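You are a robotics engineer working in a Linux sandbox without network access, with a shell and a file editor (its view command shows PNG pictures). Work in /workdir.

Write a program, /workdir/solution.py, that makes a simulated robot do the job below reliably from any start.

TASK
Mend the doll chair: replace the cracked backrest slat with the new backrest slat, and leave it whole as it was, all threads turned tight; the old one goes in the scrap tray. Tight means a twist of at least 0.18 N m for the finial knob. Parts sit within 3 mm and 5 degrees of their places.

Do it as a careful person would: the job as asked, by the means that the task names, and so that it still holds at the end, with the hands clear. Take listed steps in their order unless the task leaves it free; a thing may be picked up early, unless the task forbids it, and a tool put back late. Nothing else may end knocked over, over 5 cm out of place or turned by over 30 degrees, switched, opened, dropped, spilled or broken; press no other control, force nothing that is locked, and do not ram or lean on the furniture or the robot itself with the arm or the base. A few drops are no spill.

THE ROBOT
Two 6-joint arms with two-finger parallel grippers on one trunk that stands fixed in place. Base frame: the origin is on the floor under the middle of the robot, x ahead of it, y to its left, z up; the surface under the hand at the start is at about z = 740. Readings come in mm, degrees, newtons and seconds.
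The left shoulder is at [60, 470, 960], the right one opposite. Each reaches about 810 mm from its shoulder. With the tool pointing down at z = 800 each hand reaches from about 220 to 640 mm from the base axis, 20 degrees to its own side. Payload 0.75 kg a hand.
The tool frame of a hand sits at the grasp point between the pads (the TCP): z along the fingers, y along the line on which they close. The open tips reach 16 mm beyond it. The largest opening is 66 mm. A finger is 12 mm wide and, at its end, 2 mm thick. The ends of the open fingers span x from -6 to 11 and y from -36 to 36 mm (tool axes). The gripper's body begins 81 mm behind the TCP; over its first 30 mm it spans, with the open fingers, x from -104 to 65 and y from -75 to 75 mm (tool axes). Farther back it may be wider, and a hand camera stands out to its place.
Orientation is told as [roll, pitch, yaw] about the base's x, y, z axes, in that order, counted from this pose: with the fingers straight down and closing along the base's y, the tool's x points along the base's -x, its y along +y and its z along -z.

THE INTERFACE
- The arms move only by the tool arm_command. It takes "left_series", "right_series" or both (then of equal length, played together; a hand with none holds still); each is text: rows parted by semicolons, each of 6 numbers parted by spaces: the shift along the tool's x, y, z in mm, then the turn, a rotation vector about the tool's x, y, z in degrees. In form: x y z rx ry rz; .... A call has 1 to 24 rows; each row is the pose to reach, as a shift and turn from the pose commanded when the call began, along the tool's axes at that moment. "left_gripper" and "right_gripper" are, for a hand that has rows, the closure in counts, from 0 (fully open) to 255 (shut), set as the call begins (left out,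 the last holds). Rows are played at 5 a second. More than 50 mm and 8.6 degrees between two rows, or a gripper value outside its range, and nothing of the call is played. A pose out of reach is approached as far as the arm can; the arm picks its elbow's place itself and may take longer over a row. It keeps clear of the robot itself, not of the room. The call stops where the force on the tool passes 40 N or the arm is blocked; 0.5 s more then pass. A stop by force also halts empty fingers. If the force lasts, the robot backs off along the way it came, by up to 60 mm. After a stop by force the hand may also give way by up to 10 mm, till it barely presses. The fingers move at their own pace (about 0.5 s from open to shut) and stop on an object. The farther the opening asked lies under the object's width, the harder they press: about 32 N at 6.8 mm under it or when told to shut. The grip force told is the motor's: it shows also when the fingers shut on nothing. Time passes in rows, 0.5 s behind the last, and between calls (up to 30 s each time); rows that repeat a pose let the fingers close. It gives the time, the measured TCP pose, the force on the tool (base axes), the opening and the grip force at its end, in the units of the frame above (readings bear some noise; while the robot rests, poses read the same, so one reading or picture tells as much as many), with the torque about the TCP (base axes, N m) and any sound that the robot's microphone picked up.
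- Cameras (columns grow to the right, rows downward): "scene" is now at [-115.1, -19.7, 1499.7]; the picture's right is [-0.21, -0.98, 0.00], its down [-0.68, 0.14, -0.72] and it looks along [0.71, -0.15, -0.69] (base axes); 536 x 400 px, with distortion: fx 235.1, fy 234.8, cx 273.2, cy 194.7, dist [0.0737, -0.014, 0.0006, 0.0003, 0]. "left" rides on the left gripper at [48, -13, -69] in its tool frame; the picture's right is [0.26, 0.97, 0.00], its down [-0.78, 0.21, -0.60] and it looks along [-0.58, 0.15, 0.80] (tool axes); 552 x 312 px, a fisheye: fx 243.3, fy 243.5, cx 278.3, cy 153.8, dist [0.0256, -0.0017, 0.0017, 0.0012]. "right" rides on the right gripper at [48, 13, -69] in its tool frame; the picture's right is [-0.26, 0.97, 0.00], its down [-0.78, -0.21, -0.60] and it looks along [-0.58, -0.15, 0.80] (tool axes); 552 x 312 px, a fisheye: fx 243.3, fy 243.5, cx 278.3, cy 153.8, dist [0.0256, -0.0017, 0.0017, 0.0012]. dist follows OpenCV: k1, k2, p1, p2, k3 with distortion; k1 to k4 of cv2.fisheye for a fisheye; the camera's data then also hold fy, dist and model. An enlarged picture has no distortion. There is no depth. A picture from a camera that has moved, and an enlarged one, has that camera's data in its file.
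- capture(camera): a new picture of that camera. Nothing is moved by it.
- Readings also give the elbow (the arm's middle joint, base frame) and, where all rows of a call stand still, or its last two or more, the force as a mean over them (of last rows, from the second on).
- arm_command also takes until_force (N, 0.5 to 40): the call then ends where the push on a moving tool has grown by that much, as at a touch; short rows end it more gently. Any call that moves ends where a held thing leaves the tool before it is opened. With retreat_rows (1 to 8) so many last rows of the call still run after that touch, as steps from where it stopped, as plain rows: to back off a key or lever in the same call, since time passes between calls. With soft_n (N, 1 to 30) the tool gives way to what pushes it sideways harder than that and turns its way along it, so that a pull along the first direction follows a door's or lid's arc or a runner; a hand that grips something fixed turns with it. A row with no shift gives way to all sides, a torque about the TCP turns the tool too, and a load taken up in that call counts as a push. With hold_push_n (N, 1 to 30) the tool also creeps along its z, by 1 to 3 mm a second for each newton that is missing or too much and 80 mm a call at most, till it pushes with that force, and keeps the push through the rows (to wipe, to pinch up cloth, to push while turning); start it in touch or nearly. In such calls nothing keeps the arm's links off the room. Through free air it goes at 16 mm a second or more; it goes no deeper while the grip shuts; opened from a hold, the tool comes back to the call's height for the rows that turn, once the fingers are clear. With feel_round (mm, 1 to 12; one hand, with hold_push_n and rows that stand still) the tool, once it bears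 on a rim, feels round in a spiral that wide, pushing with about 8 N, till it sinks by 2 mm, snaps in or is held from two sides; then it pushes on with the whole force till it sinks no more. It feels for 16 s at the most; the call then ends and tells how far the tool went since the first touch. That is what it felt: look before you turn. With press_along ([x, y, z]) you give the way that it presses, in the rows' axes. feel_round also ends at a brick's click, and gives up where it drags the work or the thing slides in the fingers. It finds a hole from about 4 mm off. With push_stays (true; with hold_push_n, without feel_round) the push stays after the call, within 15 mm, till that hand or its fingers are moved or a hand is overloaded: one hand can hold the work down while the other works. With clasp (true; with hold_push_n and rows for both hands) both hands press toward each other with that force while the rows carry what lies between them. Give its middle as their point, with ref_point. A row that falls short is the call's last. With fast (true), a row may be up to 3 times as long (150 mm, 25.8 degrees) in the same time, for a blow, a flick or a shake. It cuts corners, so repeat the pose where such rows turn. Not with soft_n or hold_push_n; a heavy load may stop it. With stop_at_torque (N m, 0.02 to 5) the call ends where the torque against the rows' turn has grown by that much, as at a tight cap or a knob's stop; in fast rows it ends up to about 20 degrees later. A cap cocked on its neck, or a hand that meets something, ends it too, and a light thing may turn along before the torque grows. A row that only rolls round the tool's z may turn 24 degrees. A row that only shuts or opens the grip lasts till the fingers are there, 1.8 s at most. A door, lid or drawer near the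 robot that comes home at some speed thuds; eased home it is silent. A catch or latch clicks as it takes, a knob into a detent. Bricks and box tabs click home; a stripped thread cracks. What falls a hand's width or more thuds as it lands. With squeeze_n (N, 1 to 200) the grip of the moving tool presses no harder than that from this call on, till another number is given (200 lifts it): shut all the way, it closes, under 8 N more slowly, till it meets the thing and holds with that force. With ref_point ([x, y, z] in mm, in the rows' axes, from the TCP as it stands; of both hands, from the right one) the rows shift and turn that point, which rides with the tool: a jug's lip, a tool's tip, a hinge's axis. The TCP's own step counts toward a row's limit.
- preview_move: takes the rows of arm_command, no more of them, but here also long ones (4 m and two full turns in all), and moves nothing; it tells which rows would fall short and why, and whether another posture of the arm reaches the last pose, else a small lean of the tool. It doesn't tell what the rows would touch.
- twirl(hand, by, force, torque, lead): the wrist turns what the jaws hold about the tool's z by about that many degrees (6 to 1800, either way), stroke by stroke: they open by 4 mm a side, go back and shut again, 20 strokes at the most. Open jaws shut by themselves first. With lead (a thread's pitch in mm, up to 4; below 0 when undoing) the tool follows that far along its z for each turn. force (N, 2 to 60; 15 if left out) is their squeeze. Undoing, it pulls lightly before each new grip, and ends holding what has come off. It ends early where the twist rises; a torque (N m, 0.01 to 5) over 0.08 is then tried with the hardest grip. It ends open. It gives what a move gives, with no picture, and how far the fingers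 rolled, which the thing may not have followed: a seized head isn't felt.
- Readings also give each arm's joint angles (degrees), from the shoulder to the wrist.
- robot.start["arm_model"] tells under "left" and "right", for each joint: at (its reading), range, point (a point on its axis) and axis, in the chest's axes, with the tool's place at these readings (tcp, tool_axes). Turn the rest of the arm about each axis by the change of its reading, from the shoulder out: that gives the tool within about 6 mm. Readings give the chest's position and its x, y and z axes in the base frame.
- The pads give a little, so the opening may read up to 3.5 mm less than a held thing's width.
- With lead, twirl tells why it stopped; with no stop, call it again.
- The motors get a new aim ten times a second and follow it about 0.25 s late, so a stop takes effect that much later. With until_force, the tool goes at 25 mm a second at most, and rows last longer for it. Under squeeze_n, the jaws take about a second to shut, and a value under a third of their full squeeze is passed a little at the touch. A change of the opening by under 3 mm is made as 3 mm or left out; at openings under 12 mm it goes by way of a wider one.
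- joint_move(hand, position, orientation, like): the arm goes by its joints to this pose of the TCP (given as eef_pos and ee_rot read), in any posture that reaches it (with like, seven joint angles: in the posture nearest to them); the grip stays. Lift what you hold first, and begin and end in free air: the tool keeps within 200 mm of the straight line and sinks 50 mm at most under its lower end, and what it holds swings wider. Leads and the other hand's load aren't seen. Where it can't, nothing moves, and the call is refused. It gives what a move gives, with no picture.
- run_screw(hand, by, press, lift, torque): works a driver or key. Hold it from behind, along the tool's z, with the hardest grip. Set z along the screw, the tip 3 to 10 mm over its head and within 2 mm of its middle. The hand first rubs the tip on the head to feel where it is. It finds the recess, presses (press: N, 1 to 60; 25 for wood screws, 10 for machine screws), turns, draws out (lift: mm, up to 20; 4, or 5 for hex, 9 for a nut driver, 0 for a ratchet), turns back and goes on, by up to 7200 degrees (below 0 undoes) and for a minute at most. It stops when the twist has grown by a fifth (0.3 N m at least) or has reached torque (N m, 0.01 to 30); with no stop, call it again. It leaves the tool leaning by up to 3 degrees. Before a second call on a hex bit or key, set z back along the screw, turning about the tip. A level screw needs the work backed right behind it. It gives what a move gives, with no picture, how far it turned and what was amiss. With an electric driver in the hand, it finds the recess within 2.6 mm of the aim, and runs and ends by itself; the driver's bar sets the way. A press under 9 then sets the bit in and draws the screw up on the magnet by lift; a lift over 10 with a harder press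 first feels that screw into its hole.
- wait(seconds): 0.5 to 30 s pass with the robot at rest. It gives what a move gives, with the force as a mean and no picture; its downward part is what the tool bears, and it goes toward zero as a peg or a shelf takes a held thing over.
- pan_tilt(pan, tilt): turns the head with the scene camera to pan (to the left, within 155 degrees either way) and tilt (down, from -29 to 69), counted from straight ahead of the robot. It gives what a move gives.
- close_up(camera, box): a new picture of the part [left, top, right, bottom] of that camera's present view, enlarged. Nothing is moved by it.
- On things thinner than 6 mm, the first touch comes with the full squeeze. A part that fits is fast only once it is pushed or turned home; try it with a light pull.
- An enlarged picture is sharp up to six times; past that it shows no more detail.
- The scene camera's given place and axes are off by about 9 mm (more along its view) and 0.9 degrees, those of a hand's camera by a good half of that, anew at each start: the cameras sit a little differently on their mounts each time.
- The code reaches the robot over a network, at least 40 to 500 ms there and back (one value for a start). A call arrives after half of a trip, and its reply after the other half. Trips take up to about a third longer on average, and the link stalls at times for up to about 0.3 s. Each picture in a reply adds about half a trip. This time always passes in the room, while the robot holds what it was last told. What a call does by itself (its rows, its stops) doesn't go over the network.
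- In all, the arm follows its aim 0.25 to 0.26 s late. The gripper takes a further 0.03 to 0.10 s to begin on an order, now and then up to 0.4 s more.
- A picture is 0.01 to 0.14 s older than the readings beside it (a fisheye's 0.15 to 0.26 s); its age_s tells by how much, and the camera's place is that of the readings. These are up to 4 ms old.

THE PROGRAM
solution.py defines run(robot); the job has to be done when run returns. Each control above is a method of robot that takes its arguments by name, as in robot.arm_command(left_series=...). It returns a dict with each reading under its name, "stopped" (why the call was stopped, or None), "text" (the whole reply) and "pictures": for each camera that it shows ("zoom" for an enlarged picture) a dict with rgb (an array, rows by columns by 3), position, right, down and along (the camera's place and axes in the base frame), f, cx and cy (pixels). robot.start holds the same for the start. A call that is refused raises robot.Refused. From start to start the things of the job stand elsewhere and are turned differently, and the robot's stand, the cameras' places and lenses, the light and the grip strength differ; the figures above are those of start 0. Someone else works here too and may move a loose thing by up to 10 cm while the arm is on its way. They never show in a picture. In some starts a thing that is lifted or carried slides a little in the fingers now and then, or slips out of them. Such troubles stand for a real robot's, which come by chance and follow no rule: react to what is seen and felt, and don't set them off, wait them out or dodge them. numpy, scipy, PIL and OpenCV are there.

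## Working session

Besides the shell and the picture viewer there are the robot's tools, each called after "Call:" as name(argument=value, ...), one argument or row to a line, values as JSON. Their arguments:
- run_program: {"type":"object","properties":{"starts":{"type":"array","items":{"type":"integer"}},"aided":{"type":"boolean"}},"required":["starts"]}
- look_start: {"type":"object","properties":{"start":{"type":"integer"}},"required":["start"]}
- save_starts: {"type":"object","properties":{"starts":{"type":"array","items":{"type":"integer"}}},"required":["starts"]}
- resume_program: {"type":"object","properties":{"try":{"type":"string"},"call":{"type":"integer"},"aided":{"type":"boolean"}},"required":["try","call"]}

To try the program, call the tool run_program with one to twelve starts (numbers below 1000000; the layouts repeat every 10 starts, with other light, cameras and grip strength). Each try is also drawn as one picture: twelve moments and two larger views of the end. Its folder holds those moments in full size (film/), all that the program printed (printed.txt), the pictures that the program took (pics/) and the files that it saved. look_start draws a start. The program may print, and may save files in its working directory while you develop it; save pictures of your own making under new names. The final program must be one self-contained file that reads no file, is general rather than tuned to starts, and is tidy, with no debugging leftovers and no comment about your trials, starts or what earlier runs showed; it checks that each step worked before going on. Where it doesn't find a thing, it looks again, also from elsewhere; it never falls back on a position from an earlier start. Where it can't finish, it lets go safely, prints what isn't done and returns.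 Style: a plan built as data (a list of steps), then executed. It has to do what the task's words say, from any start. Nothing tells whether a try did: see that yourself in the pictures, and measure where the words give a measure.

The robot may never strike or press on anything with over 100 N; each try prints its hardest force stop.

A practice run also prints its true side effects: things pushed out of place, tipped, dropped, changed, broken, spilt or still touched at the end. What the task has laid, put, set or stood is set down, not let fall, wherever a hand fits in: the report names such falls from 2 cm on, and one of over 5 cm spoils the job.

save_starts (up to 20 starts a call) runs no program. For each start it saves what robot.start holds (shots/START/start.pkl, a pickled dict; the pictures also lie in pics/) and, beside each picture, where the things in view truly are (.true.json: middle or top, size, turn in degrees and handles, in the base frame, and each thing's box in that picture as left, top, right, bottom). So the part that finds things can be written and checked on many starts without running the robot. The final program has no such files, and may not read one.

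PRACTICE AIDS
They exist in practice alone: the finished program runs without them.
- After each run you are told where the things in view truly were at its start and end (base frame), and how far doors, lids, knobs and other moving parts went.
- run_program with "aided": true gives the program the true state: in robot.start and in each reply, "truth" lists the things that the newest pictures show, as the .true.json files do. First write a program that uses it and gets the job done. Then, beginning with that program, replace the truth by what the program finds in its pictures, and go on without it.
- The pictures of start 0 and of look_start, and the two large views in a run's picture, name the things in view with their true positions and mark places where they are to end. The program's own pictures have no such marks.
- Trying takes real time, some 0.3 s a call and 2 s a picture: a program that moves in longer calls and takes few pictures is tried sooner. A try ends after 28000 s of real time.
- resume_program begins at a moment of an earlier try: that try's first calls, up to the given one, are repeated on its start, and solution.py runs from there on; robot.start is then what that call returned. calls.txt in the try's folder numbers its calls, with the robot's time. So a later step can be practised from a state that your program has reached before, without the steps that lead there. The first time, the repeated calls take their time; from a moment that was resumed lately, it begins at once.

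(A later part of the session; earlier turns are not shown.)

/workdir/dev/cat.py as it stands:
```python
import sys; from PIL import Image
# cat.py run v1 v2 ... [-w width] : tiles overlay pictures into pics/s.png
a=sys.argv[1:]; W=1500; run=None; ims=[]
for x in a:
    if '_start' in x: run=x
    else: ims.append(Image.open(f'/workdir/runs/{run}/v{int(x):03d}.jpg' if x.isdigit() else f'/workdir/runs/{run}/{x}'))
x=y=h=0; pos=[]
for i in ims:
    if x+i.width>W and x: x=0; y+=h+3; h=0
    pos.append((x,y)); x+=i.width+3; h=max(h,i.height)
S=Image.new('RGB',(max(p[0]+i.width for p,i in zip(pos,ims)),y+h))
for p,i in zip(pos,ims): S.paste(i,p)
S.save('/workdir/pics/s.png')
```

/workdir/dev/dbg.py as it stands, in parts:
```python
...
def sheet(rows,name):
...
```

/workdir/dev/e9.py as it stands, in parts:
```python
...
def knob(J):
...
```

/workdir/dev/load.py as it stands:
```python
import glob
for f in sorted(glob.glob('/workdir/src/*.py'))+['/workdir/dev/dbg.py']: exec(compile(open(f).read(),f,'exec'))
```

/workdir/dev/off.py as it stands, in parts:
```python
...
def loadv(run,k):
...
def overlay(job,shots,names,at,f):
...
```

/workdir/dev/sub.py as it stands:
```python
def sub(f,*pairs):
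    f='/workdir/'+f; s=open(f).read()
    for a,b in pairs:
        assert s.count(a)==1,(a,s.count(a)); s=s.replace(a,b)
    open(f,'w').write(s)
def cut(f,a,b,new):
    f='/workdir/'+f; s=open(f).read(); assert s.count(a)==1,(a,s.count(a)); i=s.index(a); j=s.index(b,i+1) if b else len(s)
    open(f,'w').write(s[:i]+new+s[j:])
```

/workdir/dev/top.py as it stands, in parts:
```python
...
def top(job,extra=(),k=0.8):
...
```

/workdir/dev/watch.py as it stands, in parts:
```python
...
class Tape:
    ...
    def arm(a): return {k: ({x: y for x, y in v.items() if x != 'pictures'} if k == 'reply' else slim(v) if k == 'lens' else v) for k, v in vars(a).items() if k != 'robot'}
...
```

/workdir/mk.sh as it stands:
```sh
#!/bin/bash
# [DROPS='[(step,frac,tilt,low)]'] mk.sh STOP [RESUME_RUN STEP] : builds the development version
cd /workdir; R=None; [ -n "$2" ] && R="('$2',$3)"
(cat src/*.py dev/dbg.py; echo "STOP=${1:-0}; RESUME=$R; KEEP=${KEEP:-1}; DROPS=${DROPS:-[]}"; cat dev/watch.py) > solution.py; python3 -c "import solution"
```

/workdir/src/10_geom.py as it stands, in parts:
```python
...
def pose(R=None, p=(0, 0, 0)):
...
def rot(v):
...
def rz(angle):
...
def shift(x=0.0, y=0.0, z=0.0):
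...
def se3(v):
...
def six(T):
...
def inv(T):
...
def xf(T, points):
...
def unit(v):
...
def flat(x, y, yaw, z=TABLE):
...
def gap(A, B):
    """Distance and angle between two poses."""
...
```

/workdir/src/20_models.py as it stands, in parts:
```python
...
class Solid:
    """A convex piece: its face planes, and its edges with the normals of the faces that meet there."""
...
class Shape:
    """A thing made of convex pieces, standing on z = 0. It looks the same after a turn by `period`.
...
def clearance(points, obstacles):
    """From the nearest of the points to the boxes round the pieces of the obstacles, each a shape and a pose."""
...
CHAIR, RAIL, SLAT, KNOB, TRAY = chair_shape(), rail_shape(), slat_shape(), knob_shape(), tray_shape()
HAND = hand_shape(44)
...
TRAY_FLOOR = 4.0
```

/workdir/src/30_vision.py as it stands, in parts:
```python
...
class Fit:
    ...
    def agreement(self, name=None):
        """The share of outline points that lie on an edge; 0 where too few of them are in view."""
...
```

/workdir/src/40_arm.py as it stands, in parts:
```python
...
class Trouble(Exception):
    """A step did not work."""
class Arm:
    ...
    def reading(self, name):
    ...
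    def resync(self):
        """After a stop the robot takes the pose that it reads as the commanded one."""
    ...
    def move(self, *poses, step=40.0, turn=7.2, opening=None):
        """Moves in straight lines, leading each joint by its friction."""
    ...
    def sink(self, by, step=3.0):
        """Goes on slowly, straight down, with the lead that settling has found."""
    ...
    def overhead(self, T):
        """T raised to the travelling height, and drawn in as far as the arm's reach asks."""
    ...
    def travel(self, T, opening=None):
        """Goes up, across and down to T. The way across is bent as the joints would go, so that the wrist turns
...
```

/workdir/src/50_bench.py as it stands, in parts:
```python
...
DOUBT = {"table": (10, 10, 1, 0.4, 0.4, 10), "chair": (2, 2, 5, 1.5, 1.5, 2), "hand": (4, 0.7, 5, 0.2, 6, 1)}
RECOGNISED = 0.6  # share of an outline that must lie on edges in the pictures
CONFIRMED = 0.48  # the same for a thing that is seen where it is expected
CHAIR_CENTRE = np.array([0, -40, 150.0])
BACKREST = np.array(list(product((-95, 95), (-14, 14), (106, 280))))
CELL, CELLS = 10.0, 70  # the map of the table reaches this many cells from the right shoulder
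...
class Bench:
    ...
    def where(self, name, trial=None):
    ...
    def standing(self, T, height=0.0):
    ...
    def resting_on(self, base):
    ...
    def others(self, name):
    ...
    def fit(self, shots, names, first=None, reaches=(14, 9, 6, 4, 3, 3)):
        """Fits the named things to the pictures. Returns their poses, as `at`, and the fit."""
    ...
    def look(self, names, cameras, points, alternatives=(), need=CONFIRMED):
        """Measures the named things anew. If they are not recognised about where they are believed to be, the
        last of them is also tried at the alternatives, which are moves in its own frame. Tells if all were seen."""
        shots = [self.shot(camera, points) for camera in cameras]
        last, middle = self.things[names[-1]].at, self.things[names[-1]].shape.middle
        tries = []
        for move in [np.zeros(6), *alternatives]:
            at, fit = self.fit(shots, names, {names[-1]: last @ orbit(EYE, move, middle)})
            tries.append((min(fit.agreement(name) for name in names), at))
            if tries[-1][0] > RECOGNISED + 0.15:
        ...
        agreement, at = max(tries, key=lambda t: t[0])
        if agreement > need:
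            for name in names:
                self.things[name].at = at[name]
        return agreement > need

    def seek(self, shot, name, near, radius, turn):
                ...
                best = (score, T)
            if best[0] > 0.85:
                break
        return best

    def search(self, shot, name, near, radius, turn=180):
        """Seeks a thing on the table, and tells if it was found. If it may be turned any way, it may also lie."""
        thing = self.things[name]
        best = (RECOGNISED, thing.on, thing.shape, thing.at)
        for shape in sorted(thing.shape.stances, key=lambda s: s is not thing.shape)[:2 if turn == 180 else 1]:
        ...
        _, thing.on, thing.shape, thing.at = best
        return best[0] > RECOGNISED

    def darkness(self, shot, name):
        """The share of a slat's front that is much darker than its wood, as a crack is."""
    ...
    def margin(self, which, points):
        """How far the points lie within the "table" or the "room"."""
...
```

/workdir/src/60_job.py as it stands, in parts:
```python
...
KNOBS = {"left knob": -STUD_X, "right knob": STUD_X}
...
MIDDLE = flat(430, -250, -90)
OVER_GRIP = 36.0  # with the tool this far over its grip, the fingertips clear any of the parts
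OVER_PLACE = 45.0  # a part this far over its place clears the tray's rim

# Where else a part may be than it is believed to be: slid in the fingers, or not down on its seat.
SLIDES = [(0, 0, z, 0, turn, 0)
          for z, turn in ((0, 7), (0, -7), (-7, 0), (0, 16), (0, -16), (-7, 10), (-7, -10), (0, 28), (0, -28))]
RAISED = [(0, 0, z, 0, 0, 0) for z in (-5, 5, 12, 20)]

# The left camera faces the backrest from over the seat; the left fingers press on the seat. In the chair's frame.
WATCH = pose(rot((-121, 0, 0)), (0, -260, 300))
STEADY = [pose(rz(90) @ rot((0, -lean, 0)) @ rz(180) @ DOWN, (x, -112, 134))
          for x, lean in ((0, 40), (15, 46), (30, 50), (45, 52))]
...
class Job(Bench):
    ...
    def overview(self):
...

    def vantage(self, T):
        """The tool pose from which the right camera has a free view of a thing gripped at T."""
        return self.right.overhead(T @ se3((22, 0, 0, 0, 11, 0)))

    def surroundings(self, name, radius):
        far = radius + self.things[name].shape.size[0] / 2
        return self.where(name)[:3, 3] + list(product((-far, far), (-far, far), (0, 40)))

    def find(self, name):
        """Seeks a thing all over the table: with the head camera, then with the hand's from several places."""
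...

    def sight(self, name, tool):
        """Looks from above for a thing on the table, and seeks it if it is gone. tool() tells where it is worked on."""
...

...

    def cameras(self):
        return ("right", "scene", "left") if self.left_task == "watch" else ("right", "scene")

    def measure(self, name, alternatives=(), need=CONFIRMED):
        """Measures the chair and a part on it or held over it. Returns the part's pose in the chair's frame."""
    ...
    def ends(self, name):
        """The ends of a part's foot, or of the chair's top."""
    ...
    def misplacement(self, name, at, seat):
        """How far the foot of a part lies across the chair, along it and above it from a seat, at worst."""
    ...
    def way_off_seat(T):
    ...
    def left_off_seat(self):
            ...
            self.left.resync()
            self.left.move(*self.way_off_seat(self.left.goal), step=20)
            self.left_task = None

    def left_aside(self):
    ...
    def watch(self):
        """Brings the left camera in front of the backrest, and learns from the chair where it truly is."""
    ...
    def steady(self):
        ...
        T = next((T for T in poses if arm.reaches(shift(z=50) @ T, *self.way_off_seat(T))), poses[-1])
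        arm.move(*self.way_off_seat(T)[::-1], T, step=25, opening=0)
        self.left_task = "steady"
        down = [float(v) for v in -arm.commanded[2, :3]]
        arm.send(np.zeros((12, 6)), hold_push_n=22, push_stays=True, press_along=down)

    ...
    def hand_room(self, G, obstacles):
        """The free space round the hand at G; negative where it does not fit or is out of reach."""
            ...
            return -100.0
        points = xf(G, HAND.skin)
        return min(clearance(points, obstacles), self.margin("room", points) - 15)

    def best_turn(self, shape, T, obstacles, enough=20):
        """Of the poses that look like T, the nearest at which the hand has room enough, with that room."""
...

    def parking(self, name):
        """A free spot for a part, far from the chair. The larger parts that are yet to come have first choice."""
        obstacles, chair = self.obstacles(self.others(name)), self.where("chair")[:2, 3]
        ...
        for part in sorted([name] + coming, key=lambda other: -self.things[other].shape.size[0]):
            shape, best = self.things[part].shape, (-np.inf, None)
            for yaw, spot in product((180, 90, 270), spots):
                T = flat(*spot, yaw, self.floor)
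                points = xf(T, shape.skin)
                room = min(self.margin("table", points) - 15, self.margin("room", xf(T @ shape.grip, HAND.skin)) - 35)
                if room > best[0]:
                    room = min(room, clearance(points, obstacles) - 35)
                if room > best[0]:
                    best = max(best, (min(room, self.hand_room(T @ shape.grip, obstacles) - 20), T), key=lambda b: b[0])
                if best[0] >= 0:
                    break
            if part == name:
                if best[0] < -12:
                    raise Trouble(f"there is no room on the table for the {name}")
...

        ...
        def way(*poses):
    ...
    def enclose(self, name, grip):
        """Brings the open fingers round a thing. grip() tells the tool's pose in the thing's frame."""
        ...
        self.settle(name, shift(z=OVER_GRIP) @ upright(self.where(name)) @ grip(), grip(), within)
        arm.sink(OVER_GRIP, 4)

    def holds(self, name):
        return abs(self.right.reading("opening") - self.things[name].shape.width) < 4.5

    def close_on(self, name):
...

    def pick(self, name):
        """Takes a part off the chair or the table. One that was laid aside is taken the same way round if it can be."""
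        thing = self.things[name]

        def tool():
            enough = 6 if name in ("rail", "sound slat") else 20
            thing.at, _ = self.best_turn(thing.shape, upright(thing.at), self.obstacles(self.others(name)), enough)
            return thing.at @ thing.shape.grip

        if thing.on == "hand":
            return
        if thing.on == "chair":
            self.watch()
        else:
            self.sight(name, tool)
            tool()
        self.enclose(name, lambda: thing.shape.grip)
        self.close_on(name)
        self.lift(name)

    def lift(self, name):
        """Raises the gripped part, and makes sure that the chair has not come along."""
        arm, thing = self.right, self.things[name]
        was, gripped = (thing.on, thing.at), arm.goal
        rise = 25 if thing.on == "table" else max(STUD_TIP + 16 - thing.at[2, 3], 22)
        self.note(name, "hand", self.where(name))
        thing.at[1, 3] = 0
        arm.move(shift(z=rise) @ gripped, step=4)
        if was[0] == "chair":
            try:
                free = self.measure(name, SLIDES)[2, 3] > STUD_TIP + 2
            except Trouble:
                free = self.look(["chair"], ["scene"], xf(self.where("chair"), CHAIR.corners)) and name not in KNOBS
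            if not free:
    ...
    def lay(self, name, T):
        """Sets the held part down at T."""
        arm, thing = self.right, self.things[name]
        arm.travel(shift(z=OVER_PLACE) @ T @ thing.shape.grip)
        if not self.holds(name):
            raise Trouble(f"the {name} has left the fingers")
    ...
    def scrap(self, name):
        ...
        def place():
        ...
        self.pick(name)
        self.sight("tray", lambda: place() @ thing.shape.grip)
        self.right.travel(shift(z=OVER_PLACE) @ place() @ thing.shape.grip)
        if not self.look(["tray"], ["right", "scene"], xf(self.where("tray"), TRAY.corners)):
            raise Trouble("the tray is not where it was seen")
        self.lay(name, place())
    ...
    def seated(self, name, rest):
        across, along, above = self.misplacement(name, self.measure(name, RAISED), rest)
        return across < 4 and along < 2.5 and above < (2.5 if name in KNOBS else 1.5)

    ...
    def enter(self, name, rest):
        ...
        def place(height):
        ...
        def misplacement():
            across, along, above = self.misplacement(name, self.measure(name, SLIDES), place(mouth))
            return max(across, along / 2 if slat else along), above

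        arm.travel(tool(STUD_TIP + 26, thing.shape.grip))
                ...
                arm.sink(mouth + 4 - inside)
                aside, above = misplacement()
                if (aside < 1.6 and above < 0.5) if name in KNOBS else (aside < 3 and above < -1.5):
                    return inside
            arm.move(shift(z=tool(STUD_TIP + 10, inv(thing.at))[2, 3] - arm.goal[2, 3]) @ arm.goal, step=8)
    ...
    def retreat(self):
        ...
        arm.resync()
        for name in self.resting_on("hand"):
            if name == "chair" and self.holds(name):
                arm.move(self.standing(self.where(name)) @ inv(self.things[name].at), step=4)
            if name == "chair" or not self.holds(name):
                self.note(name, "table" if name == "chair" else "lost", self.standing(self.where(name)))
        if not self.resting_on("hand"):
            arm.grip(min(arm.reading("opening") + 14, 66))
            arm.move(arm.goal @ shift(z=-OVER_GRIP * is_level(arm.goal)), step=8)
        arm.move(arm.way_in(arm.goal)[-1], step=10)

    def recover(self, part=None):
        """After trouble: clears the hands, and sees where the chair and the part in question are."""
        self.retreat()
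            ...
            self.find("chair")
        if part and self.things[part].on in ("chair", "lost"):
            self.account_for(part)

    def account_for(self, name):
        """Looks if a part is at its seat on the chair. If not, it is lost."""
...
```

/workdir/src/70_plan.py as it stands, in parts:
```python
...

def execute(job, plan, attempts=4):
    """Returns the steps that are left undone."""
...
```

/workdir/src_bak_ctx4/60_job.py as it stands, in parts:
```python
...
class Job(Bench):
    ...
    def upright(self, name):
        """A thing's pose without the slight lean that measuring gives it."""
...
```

```bash
cd /workdir; cat > /tmp/e2.py <<'EOF'
exec(open('/workdir/dev/sub.py').read())
B='src/50_bench.py'; J='src/60_job.py'
sub(B,('''CONFIRMED = 0.48  # the same for a thing that is seen where it is expected
''','''CONFIRMED = 0.48  # the same for a thing that is seen where it is expected
SURE = 0.85  # more than a long thing's sides alone make up
'''),
('''            if best[0] > 0.85:
                break''','''            if best[0] > SURE:
                break'''),
('''    def search(self, shot, name, near, radius, turn=180):''','''    def search(self, shot, name, near, radius, turn=180, need=RECOGNISED):'''),
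('''        best = (RECOGNISED, thing.on, thing.shape, thing.at)''','''        best = (need, thing.on, thing.shape, thing.at)'''),
('''        return best[0] > RECOGNISED

''','''        return best[0] > need

    def follow(self, shot, name, radius=140):
        """Seeks a thing where it was last seen, and else within a radius of that. Tells if it was found."""
        last = self.standing(self.where(name))
        need = RECOGNISED if self.things[name].shape.whole is KNOB else SURE
        return self.search(shot, name, last, 15, 15, need) or self.search(shot, name, last, radius)

'''))

cut(J,'    def vantage(self, T):','    def surroundings(','''    def vantage(self, T):
        """The tool pose, clear of the walls, from which the right camera has a free view of a thing gripped at T."""
        T = T @ se3((22, 0, 0, 0, 11, 0))
        inward = unit((MIDDLE[:3, 3] - T[:3, 3]) * (1, 1, 0))
        lack = max(0, 28 - self.margin("room", xf(T, HAND.skin)))
        return self.right.overhead(shift(*(1.3 * lack * inward)) @ T)

''')
cut(J,'    def sight(self, name, tool):','    def cameras(self):','''    def sight(self, name):
        """Looks from above for a part on the table, and seeks it if it is gone. One that has moved may have pushed
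        its neighbours."""
        last = self.where(name)
        for _ in range(2):
            self.face(name)
            self.right.travel(self.vantage(self.where(name) @ self.things[name].shape.grip))
            shot = self.shot("right", self.surroundings(name, 90))
            if self.follow(shot, name):
                for other in self.neighbours(name) if gap(last, self.where(name))[0] > 12 else []:
                    self.follow(shot, other, 40)
                return
            self.find(name)
        raise Trouble(f"the hand's camera does not recognise the {name}")

    def neighbours(self, name):
        """The parts of the chair that lie near a thing on the table."""
        points = xf(self.where(name), self.things[name].shape.skin)
        return [other for other in self.resting_on("table")
                if other != name and other in self.seats and clearance(points, self.obstacles([other])) < 40]

    def confirm(self, name):
        """Measures a thing on the table from close by."""
        points = xf(self.where(name), self.things[name].shape.corners)
        if not self.look([name], ["right"], points, NUDGES, RECOGNISED):
            raise Trouble(f"the {name} is not where it should be")

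    def take_stock(self):
        """Notes which of the larger things on the table have been moved since they were last seen."""
        shot = self.overview()
        for name in self.resting_on("table"):
            last = self.standing(self.where(name))
            if name not in ("chair", "cracked slat", *KNOBS) and not self.search(shot, name, last, 15, 10):
                self.search(shot, name, last, 140)

''')
sub(J,('''RAISED = [(0, 0, z, 0, 0, 0) for z in (-5, 5, 12, 20)]
''','''RAISED = [(0, 0, z, 0, 0, 0) for z in (-5, 5, 12, 20)]
NUDGES = [(x, y, 0, 0, 0, 0) for x, y in ((-7, 0), (7, 0), (0, -6), (0, 6))]
'''),
('# Where else a part may be than it is believed to be: slid in the fingers, or not down on its seat.','# Where else a part may be than it is believed to be: slid in the fingers, off its seat, or pushed on the table.'),
('''OVER_PLACE = 45.0  # a part this far over its place clears the tray's rim
''','''OVER_PLACE = 45.0  # a part this far over its place clears the tray's rim
CRAMPED = 4.0  # with less room round it than this, the hand does not take a part in the usual way
'''),
('(x, -112, 134))','(x, -112, 140))'),
('''            self.left.move(*self.way_off_seat(self.left.goal), step=20)
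''','''            self.left.move(*self.way_off_seat(self.left.goal), step=20)
            self.left.resync()  # the push has left the commanded pose lower than the hand was
'''),
('arm.move(*self.way_off_seat(T)[::-1], T, step=25, opening=0)','''arm.move(self.way_off_seat(T)[1], step=25, opening=0)
        arm.move(self.way_off_seat(T)[0], T, step=12)'''),
('np.zeros((12, 6)), hold_push_n=22','np.zeros((20, 6)), hold_push_n=22'),
('''        points = xf(G, HAND.skin)
        return min(clearance''','''        points = np.maximum(xf(G, HAND.skin), (-np.inf, -np.inf, self.floor + TRAY_FLOOR + 2 * CRAMPED))
        return min(clearance'''),
('''    def parking(self, name):
        """A free spot''','''    def face(self, name):
        """Counts a part on the table as turned the way that suits the hand, and tells the hand's room at it.
        A part that was laid aside is taken the same way round if it can be."""
        thing, enough = self.things[name], 6 if name in ("rail", "sound slat") else 20
        thing.at, room = self.best_turn(thing.shape, upright(thing.at), self.obstacles(self.others(name)), enough)
        return room

    def spare_grip(self, name):
        """A grip for a part in a tight spot: leaning, off its middle, or along the axis of a lying knob."""
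        shape, obstacles = self.things[name].shape, self.obstacles(self.others(name))
        turns, parts = ((0, 180, 90, 270), (0,)) if shape.whole is KNOB else ((0, 180), (0, -0.17, 0.17))
        grips = [shift(part * shape.size[0]) @ pose(rz(turn)) @ shape.grip @ pose(rot((0, lean, 0)))
                 for lean, part, turn in product((0, -20, 20, -35, 35), parts, turns)]
        rooms = [min(self.hand_room(self.where(name) @ grip, obstacles), 2 * CRAMPED) for grip in grips]
        if max(rooms) <= 0:
            raise Trouble(f"there is no room for the hand at the {name}")
        return grips[int(np.argmax(rooms))]

    def parking(self, name):
        """A free spot'''),
('''            shape, best = self.things[part].shape, (-np.inf, None)
            for yaw, spot in product((180, 90, 270), spots):
                T = flat(*spot, yaw, self.floor)
                points = xf(T, shape.skin)
                room = min(self.margin("table", points) - 15, self.margin("room", xf(T @ shape.grip, HAND.skin)) - 35)
                if room > best[0]:
                    room = min(room, clearance(points, obstacles) - 35)
                if room > best[0]:
                    best = max(best, (min(room, self.hand_room(T @ shape.grip, obstacles) - 20), T), key=lambda b: b[0])
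''','''            shape, best = self.things[part].shape, (-np.inf, None)
            grips = [shape.grip] + [inv(self.things[name].at)] * (part == name)
            for yaw, spot in product((180, 90, 270), spots):
                T = flat(*spot, yaw, self.floor)
                points = xf(T, shape.skin)
                room = min(self.margin("table", points) - 15, self.margin("room", xf(T @ shape.grip, HAND.skin)) - 35)
                if room > best[0]:
                    room = min(room, clearance(points, obstacles) - 35)
                if room > best[0]:
                    room = min(room, *(self.hand_room(T @ grip, obstacles) - 20 for grip in grips))
                if room > best[0]:
                    best = (room, T)
'''),
('''        arm.sink(OVER_GRIP, 4)

''','''        arm.sink(OVER_GRIP, 4)
        if gap(arm.pose, arm.goal)[0] > 10:
            raise Trouble(f"the fingers have met something at the {name}")

'''),
('''        return abs(self.right.reading("opening") - self.things[name].shape.width) < 4.5''',
 '''        return -4.5 < self.right.reading("opening") - self.things[name].shape.width < 9'''))
cut(J,'    def pick(self, name):','    def lift(self, name):','''    def pick(self, name):
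        """Takes a part off the chair or the table."""
        thing = self.things[name]
        if thing.on == "hand":
            return
        if thing.on == "chair":
            self.watch()
        else:
            self.sight(name)
            if self.face(name) < CRAMPED:
                self.make_room(name)
                return self.pick(name)
        self.take(name, thing.shape.grip)

    def make_room(self, name):
        """Moves a neighbour out of the fingers' way, or else brings the part itself into the open."""
        thing = self.things[name]
        for other in self.neighbours(name):
            rest = self.obstacles([third for third in self.others(name) if third != other])
            if min(self.best_turn(thing.shape, thing.at, rest)[1], self.face(other)) > CRAMPED:
                name, grip = other, self.things[other].shape.grip
                break
        else:
            grip = self.spare_grip(name)
        self.take(name, grip)
        self.lay(name, self.parking(name))

    def take(self, name, grip):
        self.enclose(name, lambda: grip)
        self.close_on(name)
        self.lift(name)

''')
sub(J,('''        arm.travel(shift(z=OVER_PLACE) @ T @ thing.shape.grip)
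''','''        arm.travel(shift(z=OVER_PLACE) @ T @ inv(thing.at))
'''),
('''        self.sight("tray", lambda: place() @ thing.shape.grip)
        self.right.travel(shift(z=OVER_PLACE) @ place() @ thing.shape.grip)
        if not self.look(["tray"], ["right", "scene"], xf(self.where("tray"), TRAY.corners)):
''','''        if not self.follow(self.overview(), "tray"):
            self.find("tray")
        self.right.travel(shift(z=OVER_PLACE) @ place() @ inv(thing.at))
        if not self.look(["tray"], ["right", "scene"], xf(self.where("tray"), TRAY.corners), NUDGES, RECOGNISED + 0.05):
'''),
('above < (2.5 if name in KNOBS else 1.5)','above < 2.2'),
('''            across, along, above = self.misplacement(name, self.measure(name, SLIDES), place(mouth))
            return max(across, along / 2 if slat else along), above
''','''            at = self.measure(name, SLIDES)
            across, along, above = self.misplacement(name, at, place(mouth))
            return max(across, along), above, np.ptp(xf(at, self.ends(name))[:, 2])
'''),
('''                aside, above = misplacement()
                if (aside < 1.6 and above < 0.5) if name in KNOBS else (aside < 3 and above < -1.5):
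''','''                aside, above, tilt = misplacement()
                if (aside < 1.6 and above < 0.5) if name in KNOBS else (aside < 3 and above < -3.5 and tilt < 5):
'''),
('''        if not self.resting_on("hand"):
            arm.grip(min(arm.reading("opening") + 14, 66))
            arm.move(''','''        if not self.resting_on("hand"):
            if arm.reading("finger_force") > 5:
                arm.grip(min(arm.reading("opening") + 14, 66))
            arm.move('''),
('''        """After trouble: clears the hands, and sees where the chair and the part in question are."""''',
 '''        """After trouble: clears the hands, and sees where the chair and the part in question are. What has slid
        beyond recognition in the fingers, or is not that part, is set down."""'''),
('''        if part and self.things[part].on in ("chair", "lost"):
            self.account_for(part)
''','''        for name in self.resting_on("hand"):
            points = xf(self.where(name), self.things[name].shape.corners)
            if name != part or not self.look([name], ["right", "scene"], points, SLIDES, RECOGNISED):
                self.lay(name, self.parking(name))
        if part and self.things[part].on in ("chair", "lost"):
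            self.account_for(part)
'''))
sub('src/70_plan.py',('attempts=4','attempts=6'))
EOF
python3 /tmp/e2.py; awk 'length>120 {print FILENAME": "FNR": "$0}' src/*.py; sed -n '/def search/,/def darkness/p' src/50_bench.py
```

```text
    def search(self, shot, name, near, radius, turn=180, need=RECOGNISED):
        """Seeks a thing on the table, and tells if it was found. If it may be turned any way, it may also lie."""
        thing = self.things[name]
        best = (need, thing.on, thing.shape, thing.at)
        for shape in sorted(thing.shape.stances, key=lambda s: s is not thing.shape)[:2 if turn == 180 else 1]:
            thing.on, thing.shape = "table", shape
            agreement, at = self.seek(shot, name, near, radius, turn)
            if agreement > best[0]:
                best = (agreement + 0.03, "table", shape, at)
        _, thing.on, thing.shape, thing.at = best
        return best[0] > need

    def follow(self, shot, name, radius=140):
        """Seeks a thing where it was last seen, and else within a radius of that. Tells if it was found."""
        last = self.standing(self.where(name))
        need = RECOGNISED if self.things[name].shape.whole is KNOB else SURE
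        return self.search(shot, name, last, 15, 15, need) or self.search(shot, name, last, radius)

    def darkness(self, shot, name):
```

```bash
cd /workdir; cat > /tmp/e3.py <<'EOF'
exec(open('/workdir/dev/sub.py').read())
B='src/50_bench.py'; J='src/60_job.py'
sub(B,('''last of them is also tried at the alternatives, which are moves in its own frame. Tells if all were seen."""''',
'''last of them is also tried at the alternatives, which are moves in its own frame. Tells how well all of them
        agree with the pictures; 0 if less than is needed."""'''),
('''        if agreement > need:
            for name in names:
                self.things[name].at = at[name]
        return agreement > need
''','''        if agreement <= need:
            return 0.0
        for name in names:
            self.things[name].at = at[name]
        return agreement
'''),
('''SURE = 0.85  # more than a long thing's sides alone make up
''','''SURE = 0.85  # a long thing that has shifted along its own sides stays under this
'''),
('''        last = self.standing(self.where(name))
        need = RECOGNISED if self.things[name].shape.whole is KNOB else SURE
        return self.search(shot, name, last, 15, 15, need) or self.search(shot, name, last, radius)
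''','''        last = self.standing(self.where(name))
        return self.search(shot, name, last, 15, 15, self.sure(name)) or self.search(shot, name, last, radius)

    def sure(self, name):
        return RECOGNISED if self.things[name].shape.whole is KNOB else SURE
'''))
sub(J,('''NUDGES = [(x, y, 0, 0, 0, 0) for x, y in ((-7, 0), (7, 0), (0, -6), (0, 6))]
''',''),
('slid in the fingers, off its seat, or pushed on the table.','slid in the fingers, or not down on its seat.'),
('''        points = xf(self.where(name), self.things[name].shape.corners)
        if not self.look([name], ["right"], points, NUDGES, RECOGNISED):
            raise Trouble(f"the {name} is not where it should be")
''','''        last = self.where(name)
        seen = self.look([name], ["right"], xf(last, self.things[name].shape.corners))
        if seen < self.sure(name):
            shot = self.shot("right", self.surroundings(name, 25))
            seen = self.search(shot, name, self.standing(last), 25, 15, max(seen + 0.05, RECOGNISED)) or seen
        if not seen or gap(last, self.where(name))[0] > 20:
            raise Trouble(f"the {name} is not where it should be")
'''),
('''        if not self.follow(self.overview(), "tray"):
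            self.find("tray")
        self.right.travel(shift(z=OVER_PLACE) @ place() @ inv(thing.at))
        if not self.look(["tray"], ["right", "scene"], xf(self.where("tray"), TRAY.corners), NUDGES, RECOGNISED + 0.05):
            raise Trouble("the tray is not where it was seen")
''','''        if not self.follow(self.overview(), "tray"):
            self.find("tray")
        self.right.travel(shift(z=OVER_PLACE) @ place() @ inv(thing.at))
        self.confirm("tray")
'''),
('''                self.make_room(name)
                return self.pick(name)
''','''                self.make_room(name)
                self.sight(name)
                self.face(name)
'''),
('''        """After trouble: clears the hands, and sees where the chair and the part in question are. What has slid
        beyond recognition in the fingers, or is not that part, is set down."""''',
 '''        """After trouble: clears the hands, and sees where the chair and the part in question are. Only that part
        stays in the fingers, and only if it is seen to be held in the usual way."""'''),
('''            points = xf(self.where(name), self.things[name].shape.corners)
            if name != part or not self.look([name], ["right", "scene"], points, SLIDES, RECOGNISED):
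''','''            thing = self.things[name]
            seen = self.look([name], ["right", "scene"], xf(self.where(name), thing.shape.corners), SLIDES, RECOGNISED)
            if name != part or not seen or max(gap(inv(thing.at), thing.shape.grip)) > 15:
'''))
EOF
python3 /tmp/e3.py; awk 'length>120 {print FILENAME": "FNR": "$0}' src/*.py; cat > /tmp/a.py <<'EOF'
exec(open('/workdir/dev/top.py').read().split("if __name__")[0])
job,shots,names,before=loadv('035_start58',68)
print(job.face('right knob'),job.neighbours('right knob'),job.face('left knob'))
ims=[]
t=time.time(); g=job.spare_grip('right knob'); print(six(inv(job.things['right knob'].shape.grip)@g),time.time()-t)
ims.append(top(job,[job.where('right knob')@g],0.55))
rng=np.random.default_rng(0)
job.things['left knob'].on='chair'; job.things['left knob'].at=job.seats['left knob']
for name,shape in (('right knob',KNOB.stances[1]),('right knob',KNOB),('rail',RAIL),('sound slat',SLAT.stances[1]),('rail',RAIL.stances[1])):
    job,shots,names,before=loadv('035_start58',68)
    for k in KNOBS: job.things[k].on='chair'; job.things[k].at=job.seats[k]
    th=job.things[name]; th.shape=shape; th.on='table'; im=top(job,k=0.55); n=[0,0,0]
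    for x,y in product(range(290,601,30),range(-610,-150,30)):
        th.at=flat(x,y,rng.uniform(0,360),job.floor)
        if clearance(xf(th.at,shape.skin),job.obstacles(job.others(name)))<1 or xf(th.at,shape.skin)[:,1].min()<-635 or xf(th.at,shape.skin)[:,0].min()<265: continue
        if job.face(name)>=CRAMPED: c=0
        else:
            try: job.spare_grip(name); c=1
            except Trouble: c=2
        n[c]+=1; cv2.circle(im,(int((100-y)*.55),int((700-x)*.55)),4,[(0,255,0),(255,255,0),(255,0,255)][c],-1)
    print(name,n); ims.append(im)
sheet([ims[:3],ims[3:]],'/workdir/pics/s.png')
EOF
time python3 /tmp/a.py
```

```text
0.0 ['left knob'] 13.604751874035808
[  1.   1.   0.   0.   0. -90.] 0.07300925254821777
right knob [71, 55, 9]
right knob [90, 40, 7]
rail [43, 5, 5]
sound slat [48, 10, 6]
rail [37, 11, 3]
real	0m17.685s
user	0m17.717s
sys	0m0.076s
```

View /workdir/pics/s.png

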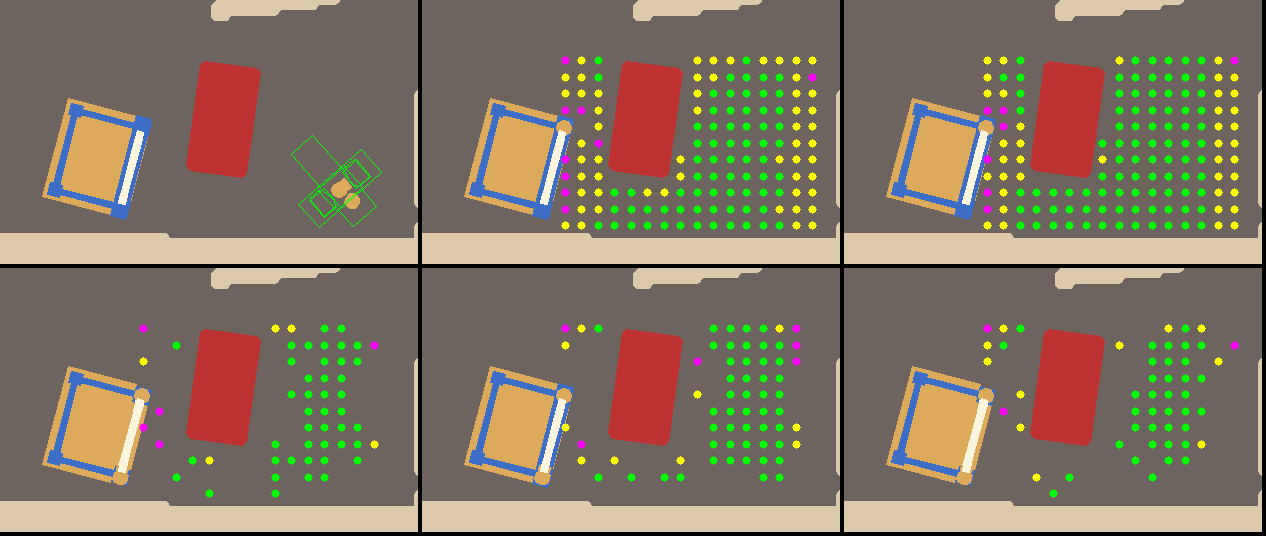

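```bash
cd /workdir; ./mk.sh 17 035_start58 14
```

```text
(no output)
```

Call:
resume_program(
  try="035_start58",
  call=326,
)

```text
start 58: the program ran to its end; ended at 744 s after 101 calls; force stops 0; side effects: none; picture: runs/036_start58/film.png
truly, at the start (base frame, mm): doll chair middle [412.0, -93.0, 864.0], turned -107.0 degrees; backrest slat middle [309.0, -315.0, 763.0], turned -96.0 degrees; backrest slat middle [474.0, -112.0, 937.0], turned -107.0 degrees; crest rail middle [474.0, -112.0, 977.0], turned -107.0 degrees; finial knob middle [495.0, -40.0, 998.0], turned -107.0 degrees; finial knob middle [452.0, -183.0, 998.0], turned -107.0 degrees; cracked backrest slat middle [474.0, -112.0, 891.0], turned -107.0 degrees; doll scrap top [477.0, -303.0, 744.0], turned -98.0 degrees; long spacer middle [346.0, 444.0, 750.0], turned 1.0 degrees; long spacer middle [348.0, 373.0, 750.0], turned -180.0 degrees; scrap tray middle [477.0, -303.0, 755.0], turned -98.0 degrees; short spacer middle [322.0, 302.0, 750.0], turned 0.0 degrees; long spacer middle [482.0, 443.0, 750.0], turned 179.0 degrees
truly, at the end (base frame, mm): doll chair middle [402.0, -74.0, 864.0], turned 165.0 degrees; backrest slat middle [387.0, -136.0, 891.0], turned 166.0 degrees; backrest slat middle [387.0, -136.0, 937.0], turned 165.0 degrees; crest rail middle [386.0, -136.0, 977.0], turned 166.0 degrees; finial knob middle [329.0, -537.0, 757.0], turned 157.0 degrees; finial knob middle [439.0, -500.0, 757.0], turned 69.0 degrees; cracked backrest slat middle [475.0, -299.0, 767.0], turned 172.0 degrees; doll scrap top [477.0, -303.0, 744.0], turned -98.0 degrees; long spacer middle [348.0, 373.0, 750.0], turned -180.0 degrees; short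 spacer middle [322.0, 302.0, 750.0], turned 0.0 degrees; long spacer middle [346.0, 444.0, 750.0], turned 1.0 degrees; short spacer middle [414.0, 301.0, 750.0], turned 2.0 degrees; scrap tray middle [477.0, -303.0, 755.0], turned -98.0 degrees; long spacer middle [484.0, 372.0, 750.0], turned -1.0 degrees; long spacer middle [482.0, 443.0, 750.0], turned 179.0 degrees; short spacer middle [506.0, 302.0, 750.0], turned -1.0 degrees
steps 14
```

```bash
cd /workdir; cut -c1-190 runs/036_start58/dev.txt | sed 's/  */ /g'; python3 dev/cat.py 036_start58 3 4 5 6 7 8 9 10 11
```

```text
 v001 c328 t573 search15 ok | right knob r27/34 d[-0. -0.3 0.6 -0.1 0.1 0.2]
 v002 c331 t578 look ok | right knob r67/76 d[0.3 0.2 -0.3 -0. -0.1 -0. ]
 settle 2 [ 0.1 -0.3 0. -0.1 0. 0.2]; sink [-0.1 -0.3 -0. -0. -0. 0.3] F [0.6, -0.6, 1.9]
 [call 337 t 591.3 STOP stopped in row 9 (right hand): the held thing left the tool; the commanded pose is now the measured one heard: thud | stopped in row 9 (right hand): the held thing 
could not put the right knob back: the right arm was stopped: stopped in row 9 (right hand): the held thing left the tool; the commanded pose is now the measured one
 sight left 0.93
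 v003 c349 t609 look FAIL | chair r62/62,s116/142,l105/107 d[2. 0.1 -0.3 -0. -0.1 0. ] | right knob r9/75,s0/32,l2/44 d[-1.4 0.3 20.2 -0.2 -0.5 7. ] rel[73.6 0.3 261.2 -0.2 -0.5 7. ]
 v004 c353 t609 look FAIL | chair r61/61,s117/138,l102/105 d[2.3 -0.1 -0.4 -0. -0.2 0.1] | right knob r8/72,s0/29,l6/44 d[-3.8 2.8 10.5 -0.1 -0.4 -2.2] rel[71.2 2.8 251.5 -0.1 -0.4 -2.2]
 search15 False no guesses
 v005 c355 t616 search140 FAIL | right knob r23/24 d[58.2 34.3 -0. 0.1 -0.1 -0.5]
 v006 c357 t618 search380L FAIL | right knob s0/2 d[-12.6 -161.6 0. 0. 0. -0.3]
 v007 c359 t622 search260 ok | right knob r17/24 d[-52. -2.5 -0.1 0. 0. 1.7]
 v008 c361 t626 search15 ok | right knob r29/40 d[0.1 -0.3 -0.1 0.2 -0. 1.3]
 v009 c364 t631 look FAIL | right knob r32/81 d[0.3 0.1 0.7 0.2 0.1 -4.8]
 v010 c365 t631 search25 FAIL | right knob r30/81 d[0.2 0.2 0.5 0.2 0.1 -4.6]
could not put the right knob back: the right knob is not where it should be
 sight left 0.92
 v011 c375 t651 search15 ok | right knob r29/40 d[0.4 -0. -0.2 0.1 -0. -1.8]
 v012 c378 t656 look FAIL | right knob r27/78 d[-0.3 0.1 0.7 0.2 -0. -3.1]
 v013 c379 t656 search25 FAIL | right knob r28/79 d[-0.1 0.1 0.9 -0. 0. -1.5]
could not put the right knob back: the right knob is not where it should be
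 sight left 0.93
 v014 c389 t676 search15 ok | right knob r26/39 d[0.3 0.2 -0.2 0.2 -0. -0.2]
 v015 c392 t680 look FAIL | right knob r26/78 d[-0.6 -0.2 0.8 -0. 0.1 -0.3]
 v016 c393 t680 search25 FAIL | right knob r30/81 d[-0.6 0.1 0.6 0.2 0. -2.3]
could not put the right knob back: the right knob is not where it should be
 sight left 0.94
 v017 c403 t701 search15 ok | right knob r28/36 d[0.2 -0.2 0.3 0. -0.2 -5.5]
 v018 c406 t705 look FAIL | right knob r25/76 d[-0.7 -0.2 0.4 -0. -0. 3.6]
 v019 c407 t705 search25 FAIL | right knob r27/80 d[-0.7 -0.3 0.1 -0. 0.1 6.9]
could not put the right knob back: the right knob is not where it should be
 sight left 0.93
 v020 c417 t726 search15 ok | right knob r22/32 d[-0.8 1.5 -0.4 0.1 -0. 3.9]
 v021 c420 t730 look FAIL | right knob r27/77 d[0.3 -1.8 -0.1 0.1 0. 4.8]
 v022 c421 t730 search25 FAIL | right knob r27/79 d[-0.3 -1.6 -0.1 0.1 0. 5.1]
could not put the right knob back: the right knob is not where it should be
left undone ['put the right knob back', 'tighten the right knob', 'put the left knob back', 'tighten the left knob', 'put the chair back where it stood', 'clear the hands']
```

View /workdir/pics/s.png

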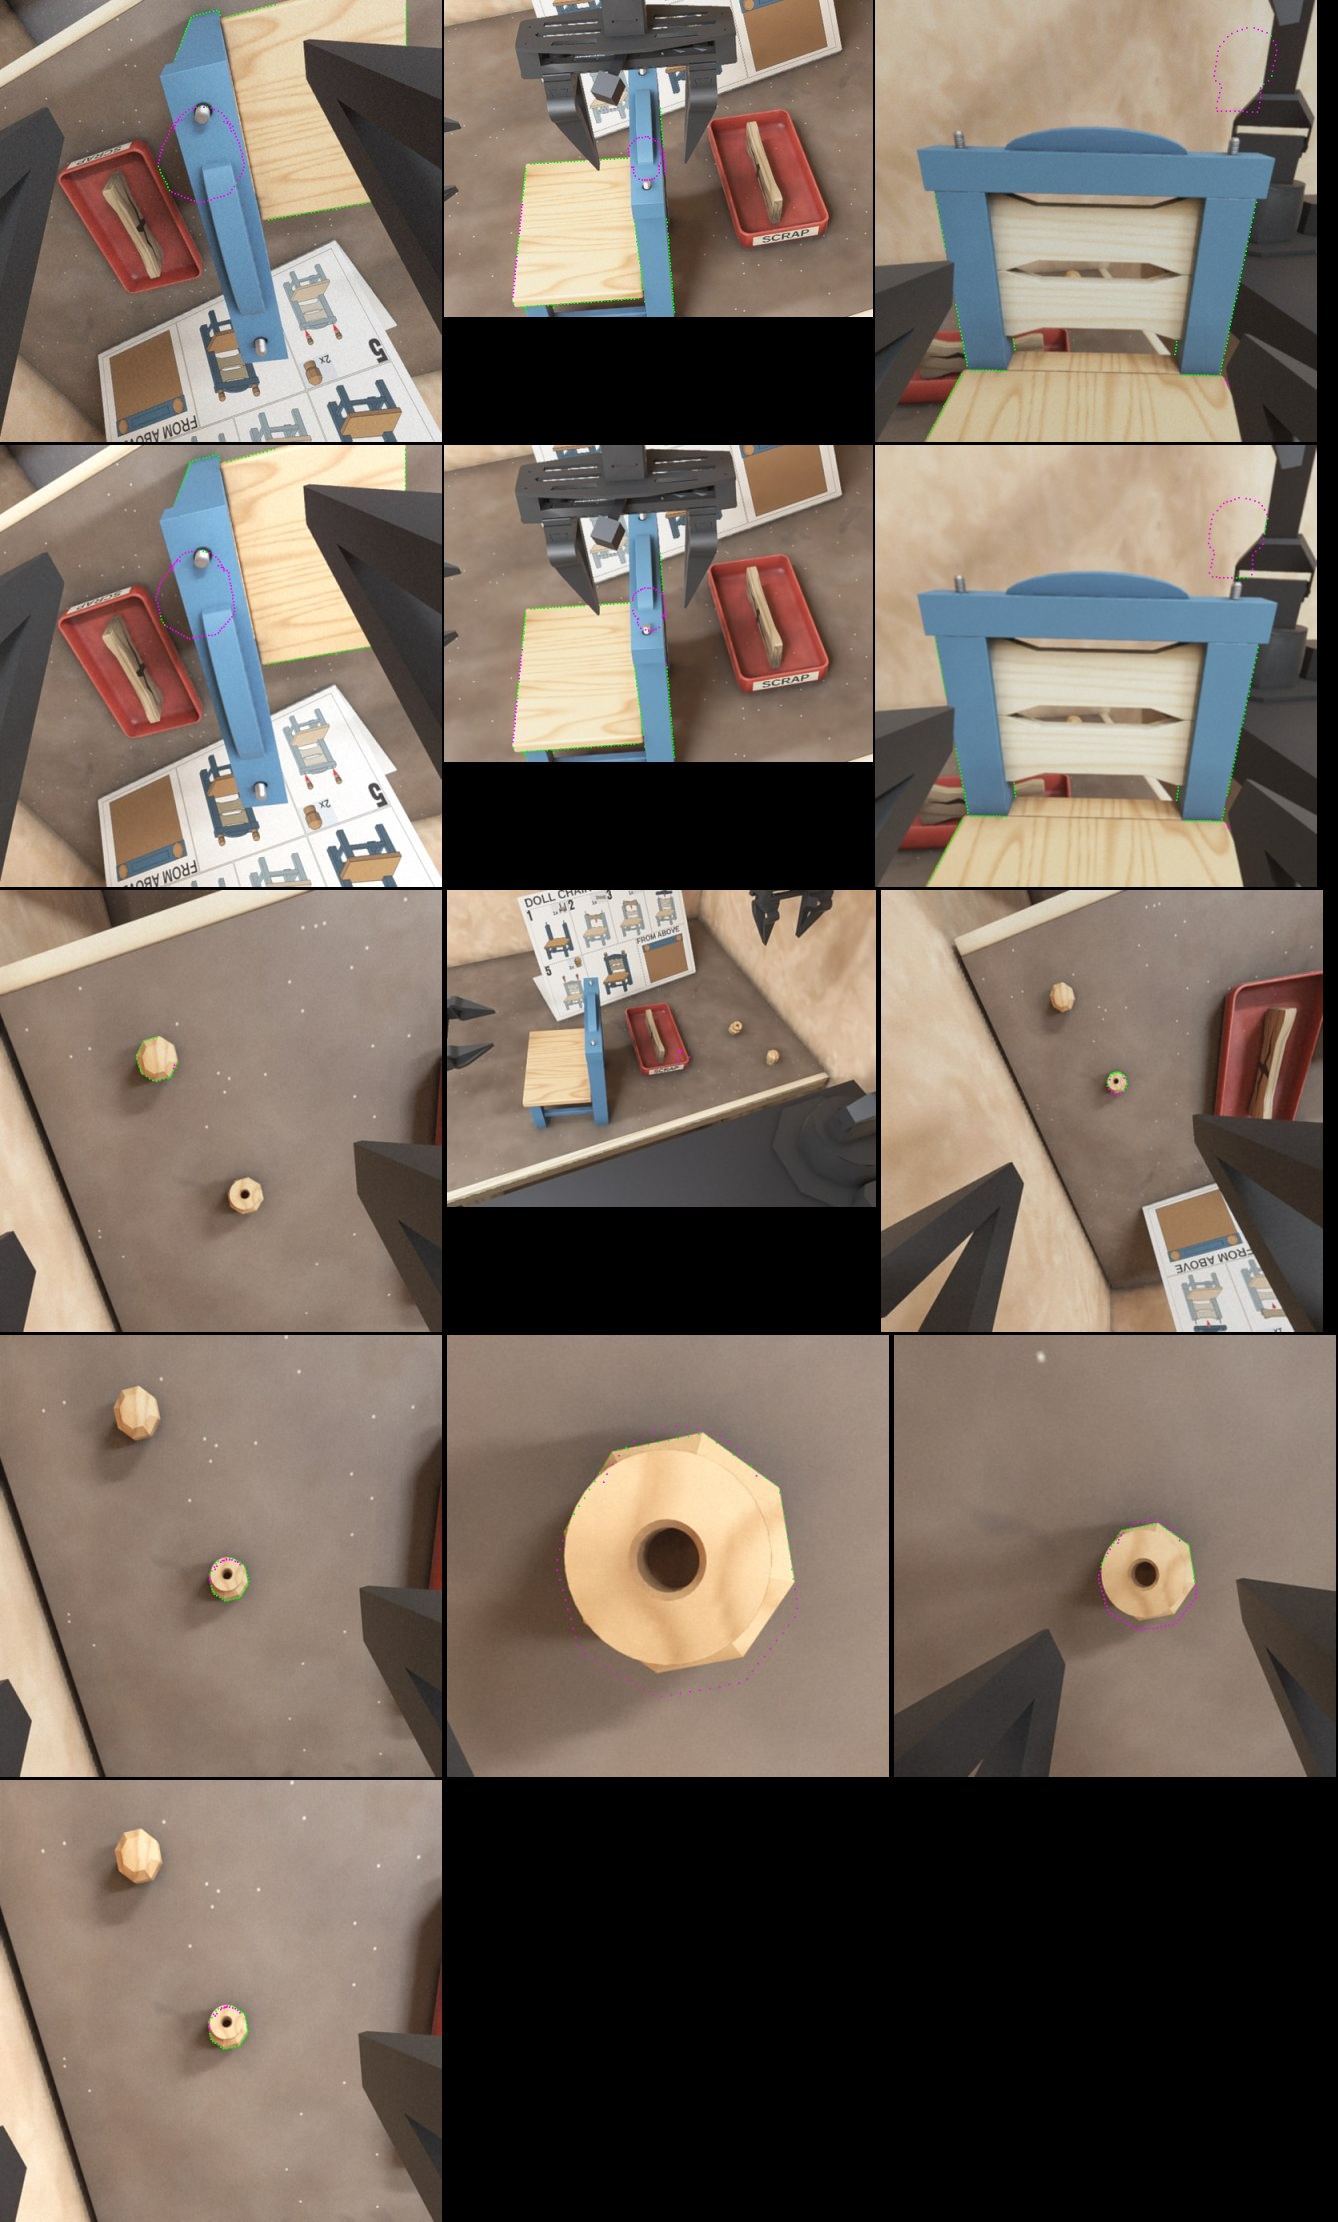

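```bash
cd /workdir; cat > /tmp/a.py <<'EOF'
exec(open('/workdir/dev/off.py').read())
frame=shift(z=34)@pose(rot((180,0,0)))
INV=Shape([Solid(xf(frame,s.points),s.kind) for s in KNOB.solids],45,(0,0,22),25.0); INV.whole=KNOB; INV.frame=frame
ims=[]
for k in (9,12,15,8,11):
    job,shots,names,before=loadv('036_start58',k)
    th=job.things['right knob']; th.shape=INV
    for tilt in (0.4,10):
        DOUBT['table']=(10,10,1,tilt,tilt,10); best=None
        for yaw in (0,15,30):
            at,f=job.fit(shots,names,{names[0]:job.standing(th.at)@pose(rz(yaw))},(25,14,9,6,4,3,3))
            if best is None or f.agreement()>best[1].agreement(): best=(at,f)
        at,f=best; T=at[names[0]]
        print(k,tilt,round(f.agreement(),2),T[:3,3]-[0,0,job.floor],np.degrees(np.arccos(T[2,2])).round(1))
        if k==9: ims+=overlay(job,shots,names,at,f)
sheet([ims],'/workdir/pics/s.png')
EOF
time python3 /tmp/a.py
```

```text
9 0.4 0.36 [ 446.57 -502.6     0.52] 0.0
9 10 0.8 [ 450.51 -501.81    0.73] 18.2
12 0.4 0.39 [ 446.96 -502.88    0.38] 0.0
12 10 0.81 [ 450.97 -501.9     1.22] 19.8
15 0.4 0.35 [ 446.6  -503.12    0.16] 0.0
15 10 0.74 [ 450.93 -502.02    1.21] 19.8
8 0.4 0.75 [ 446.77 -502.06    0.11] 0.0
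8 10 0.78 [ 445.78 -502.77    0.23] 3.4
11 0.4 0.76 [ 446.12 -502.1     0.16] 0.1
11 10 0.87 [ 445.31 -503.02    0.31] 3.2
real	0m1.923s
user	0m2.010s
sys	0m0.040s
```

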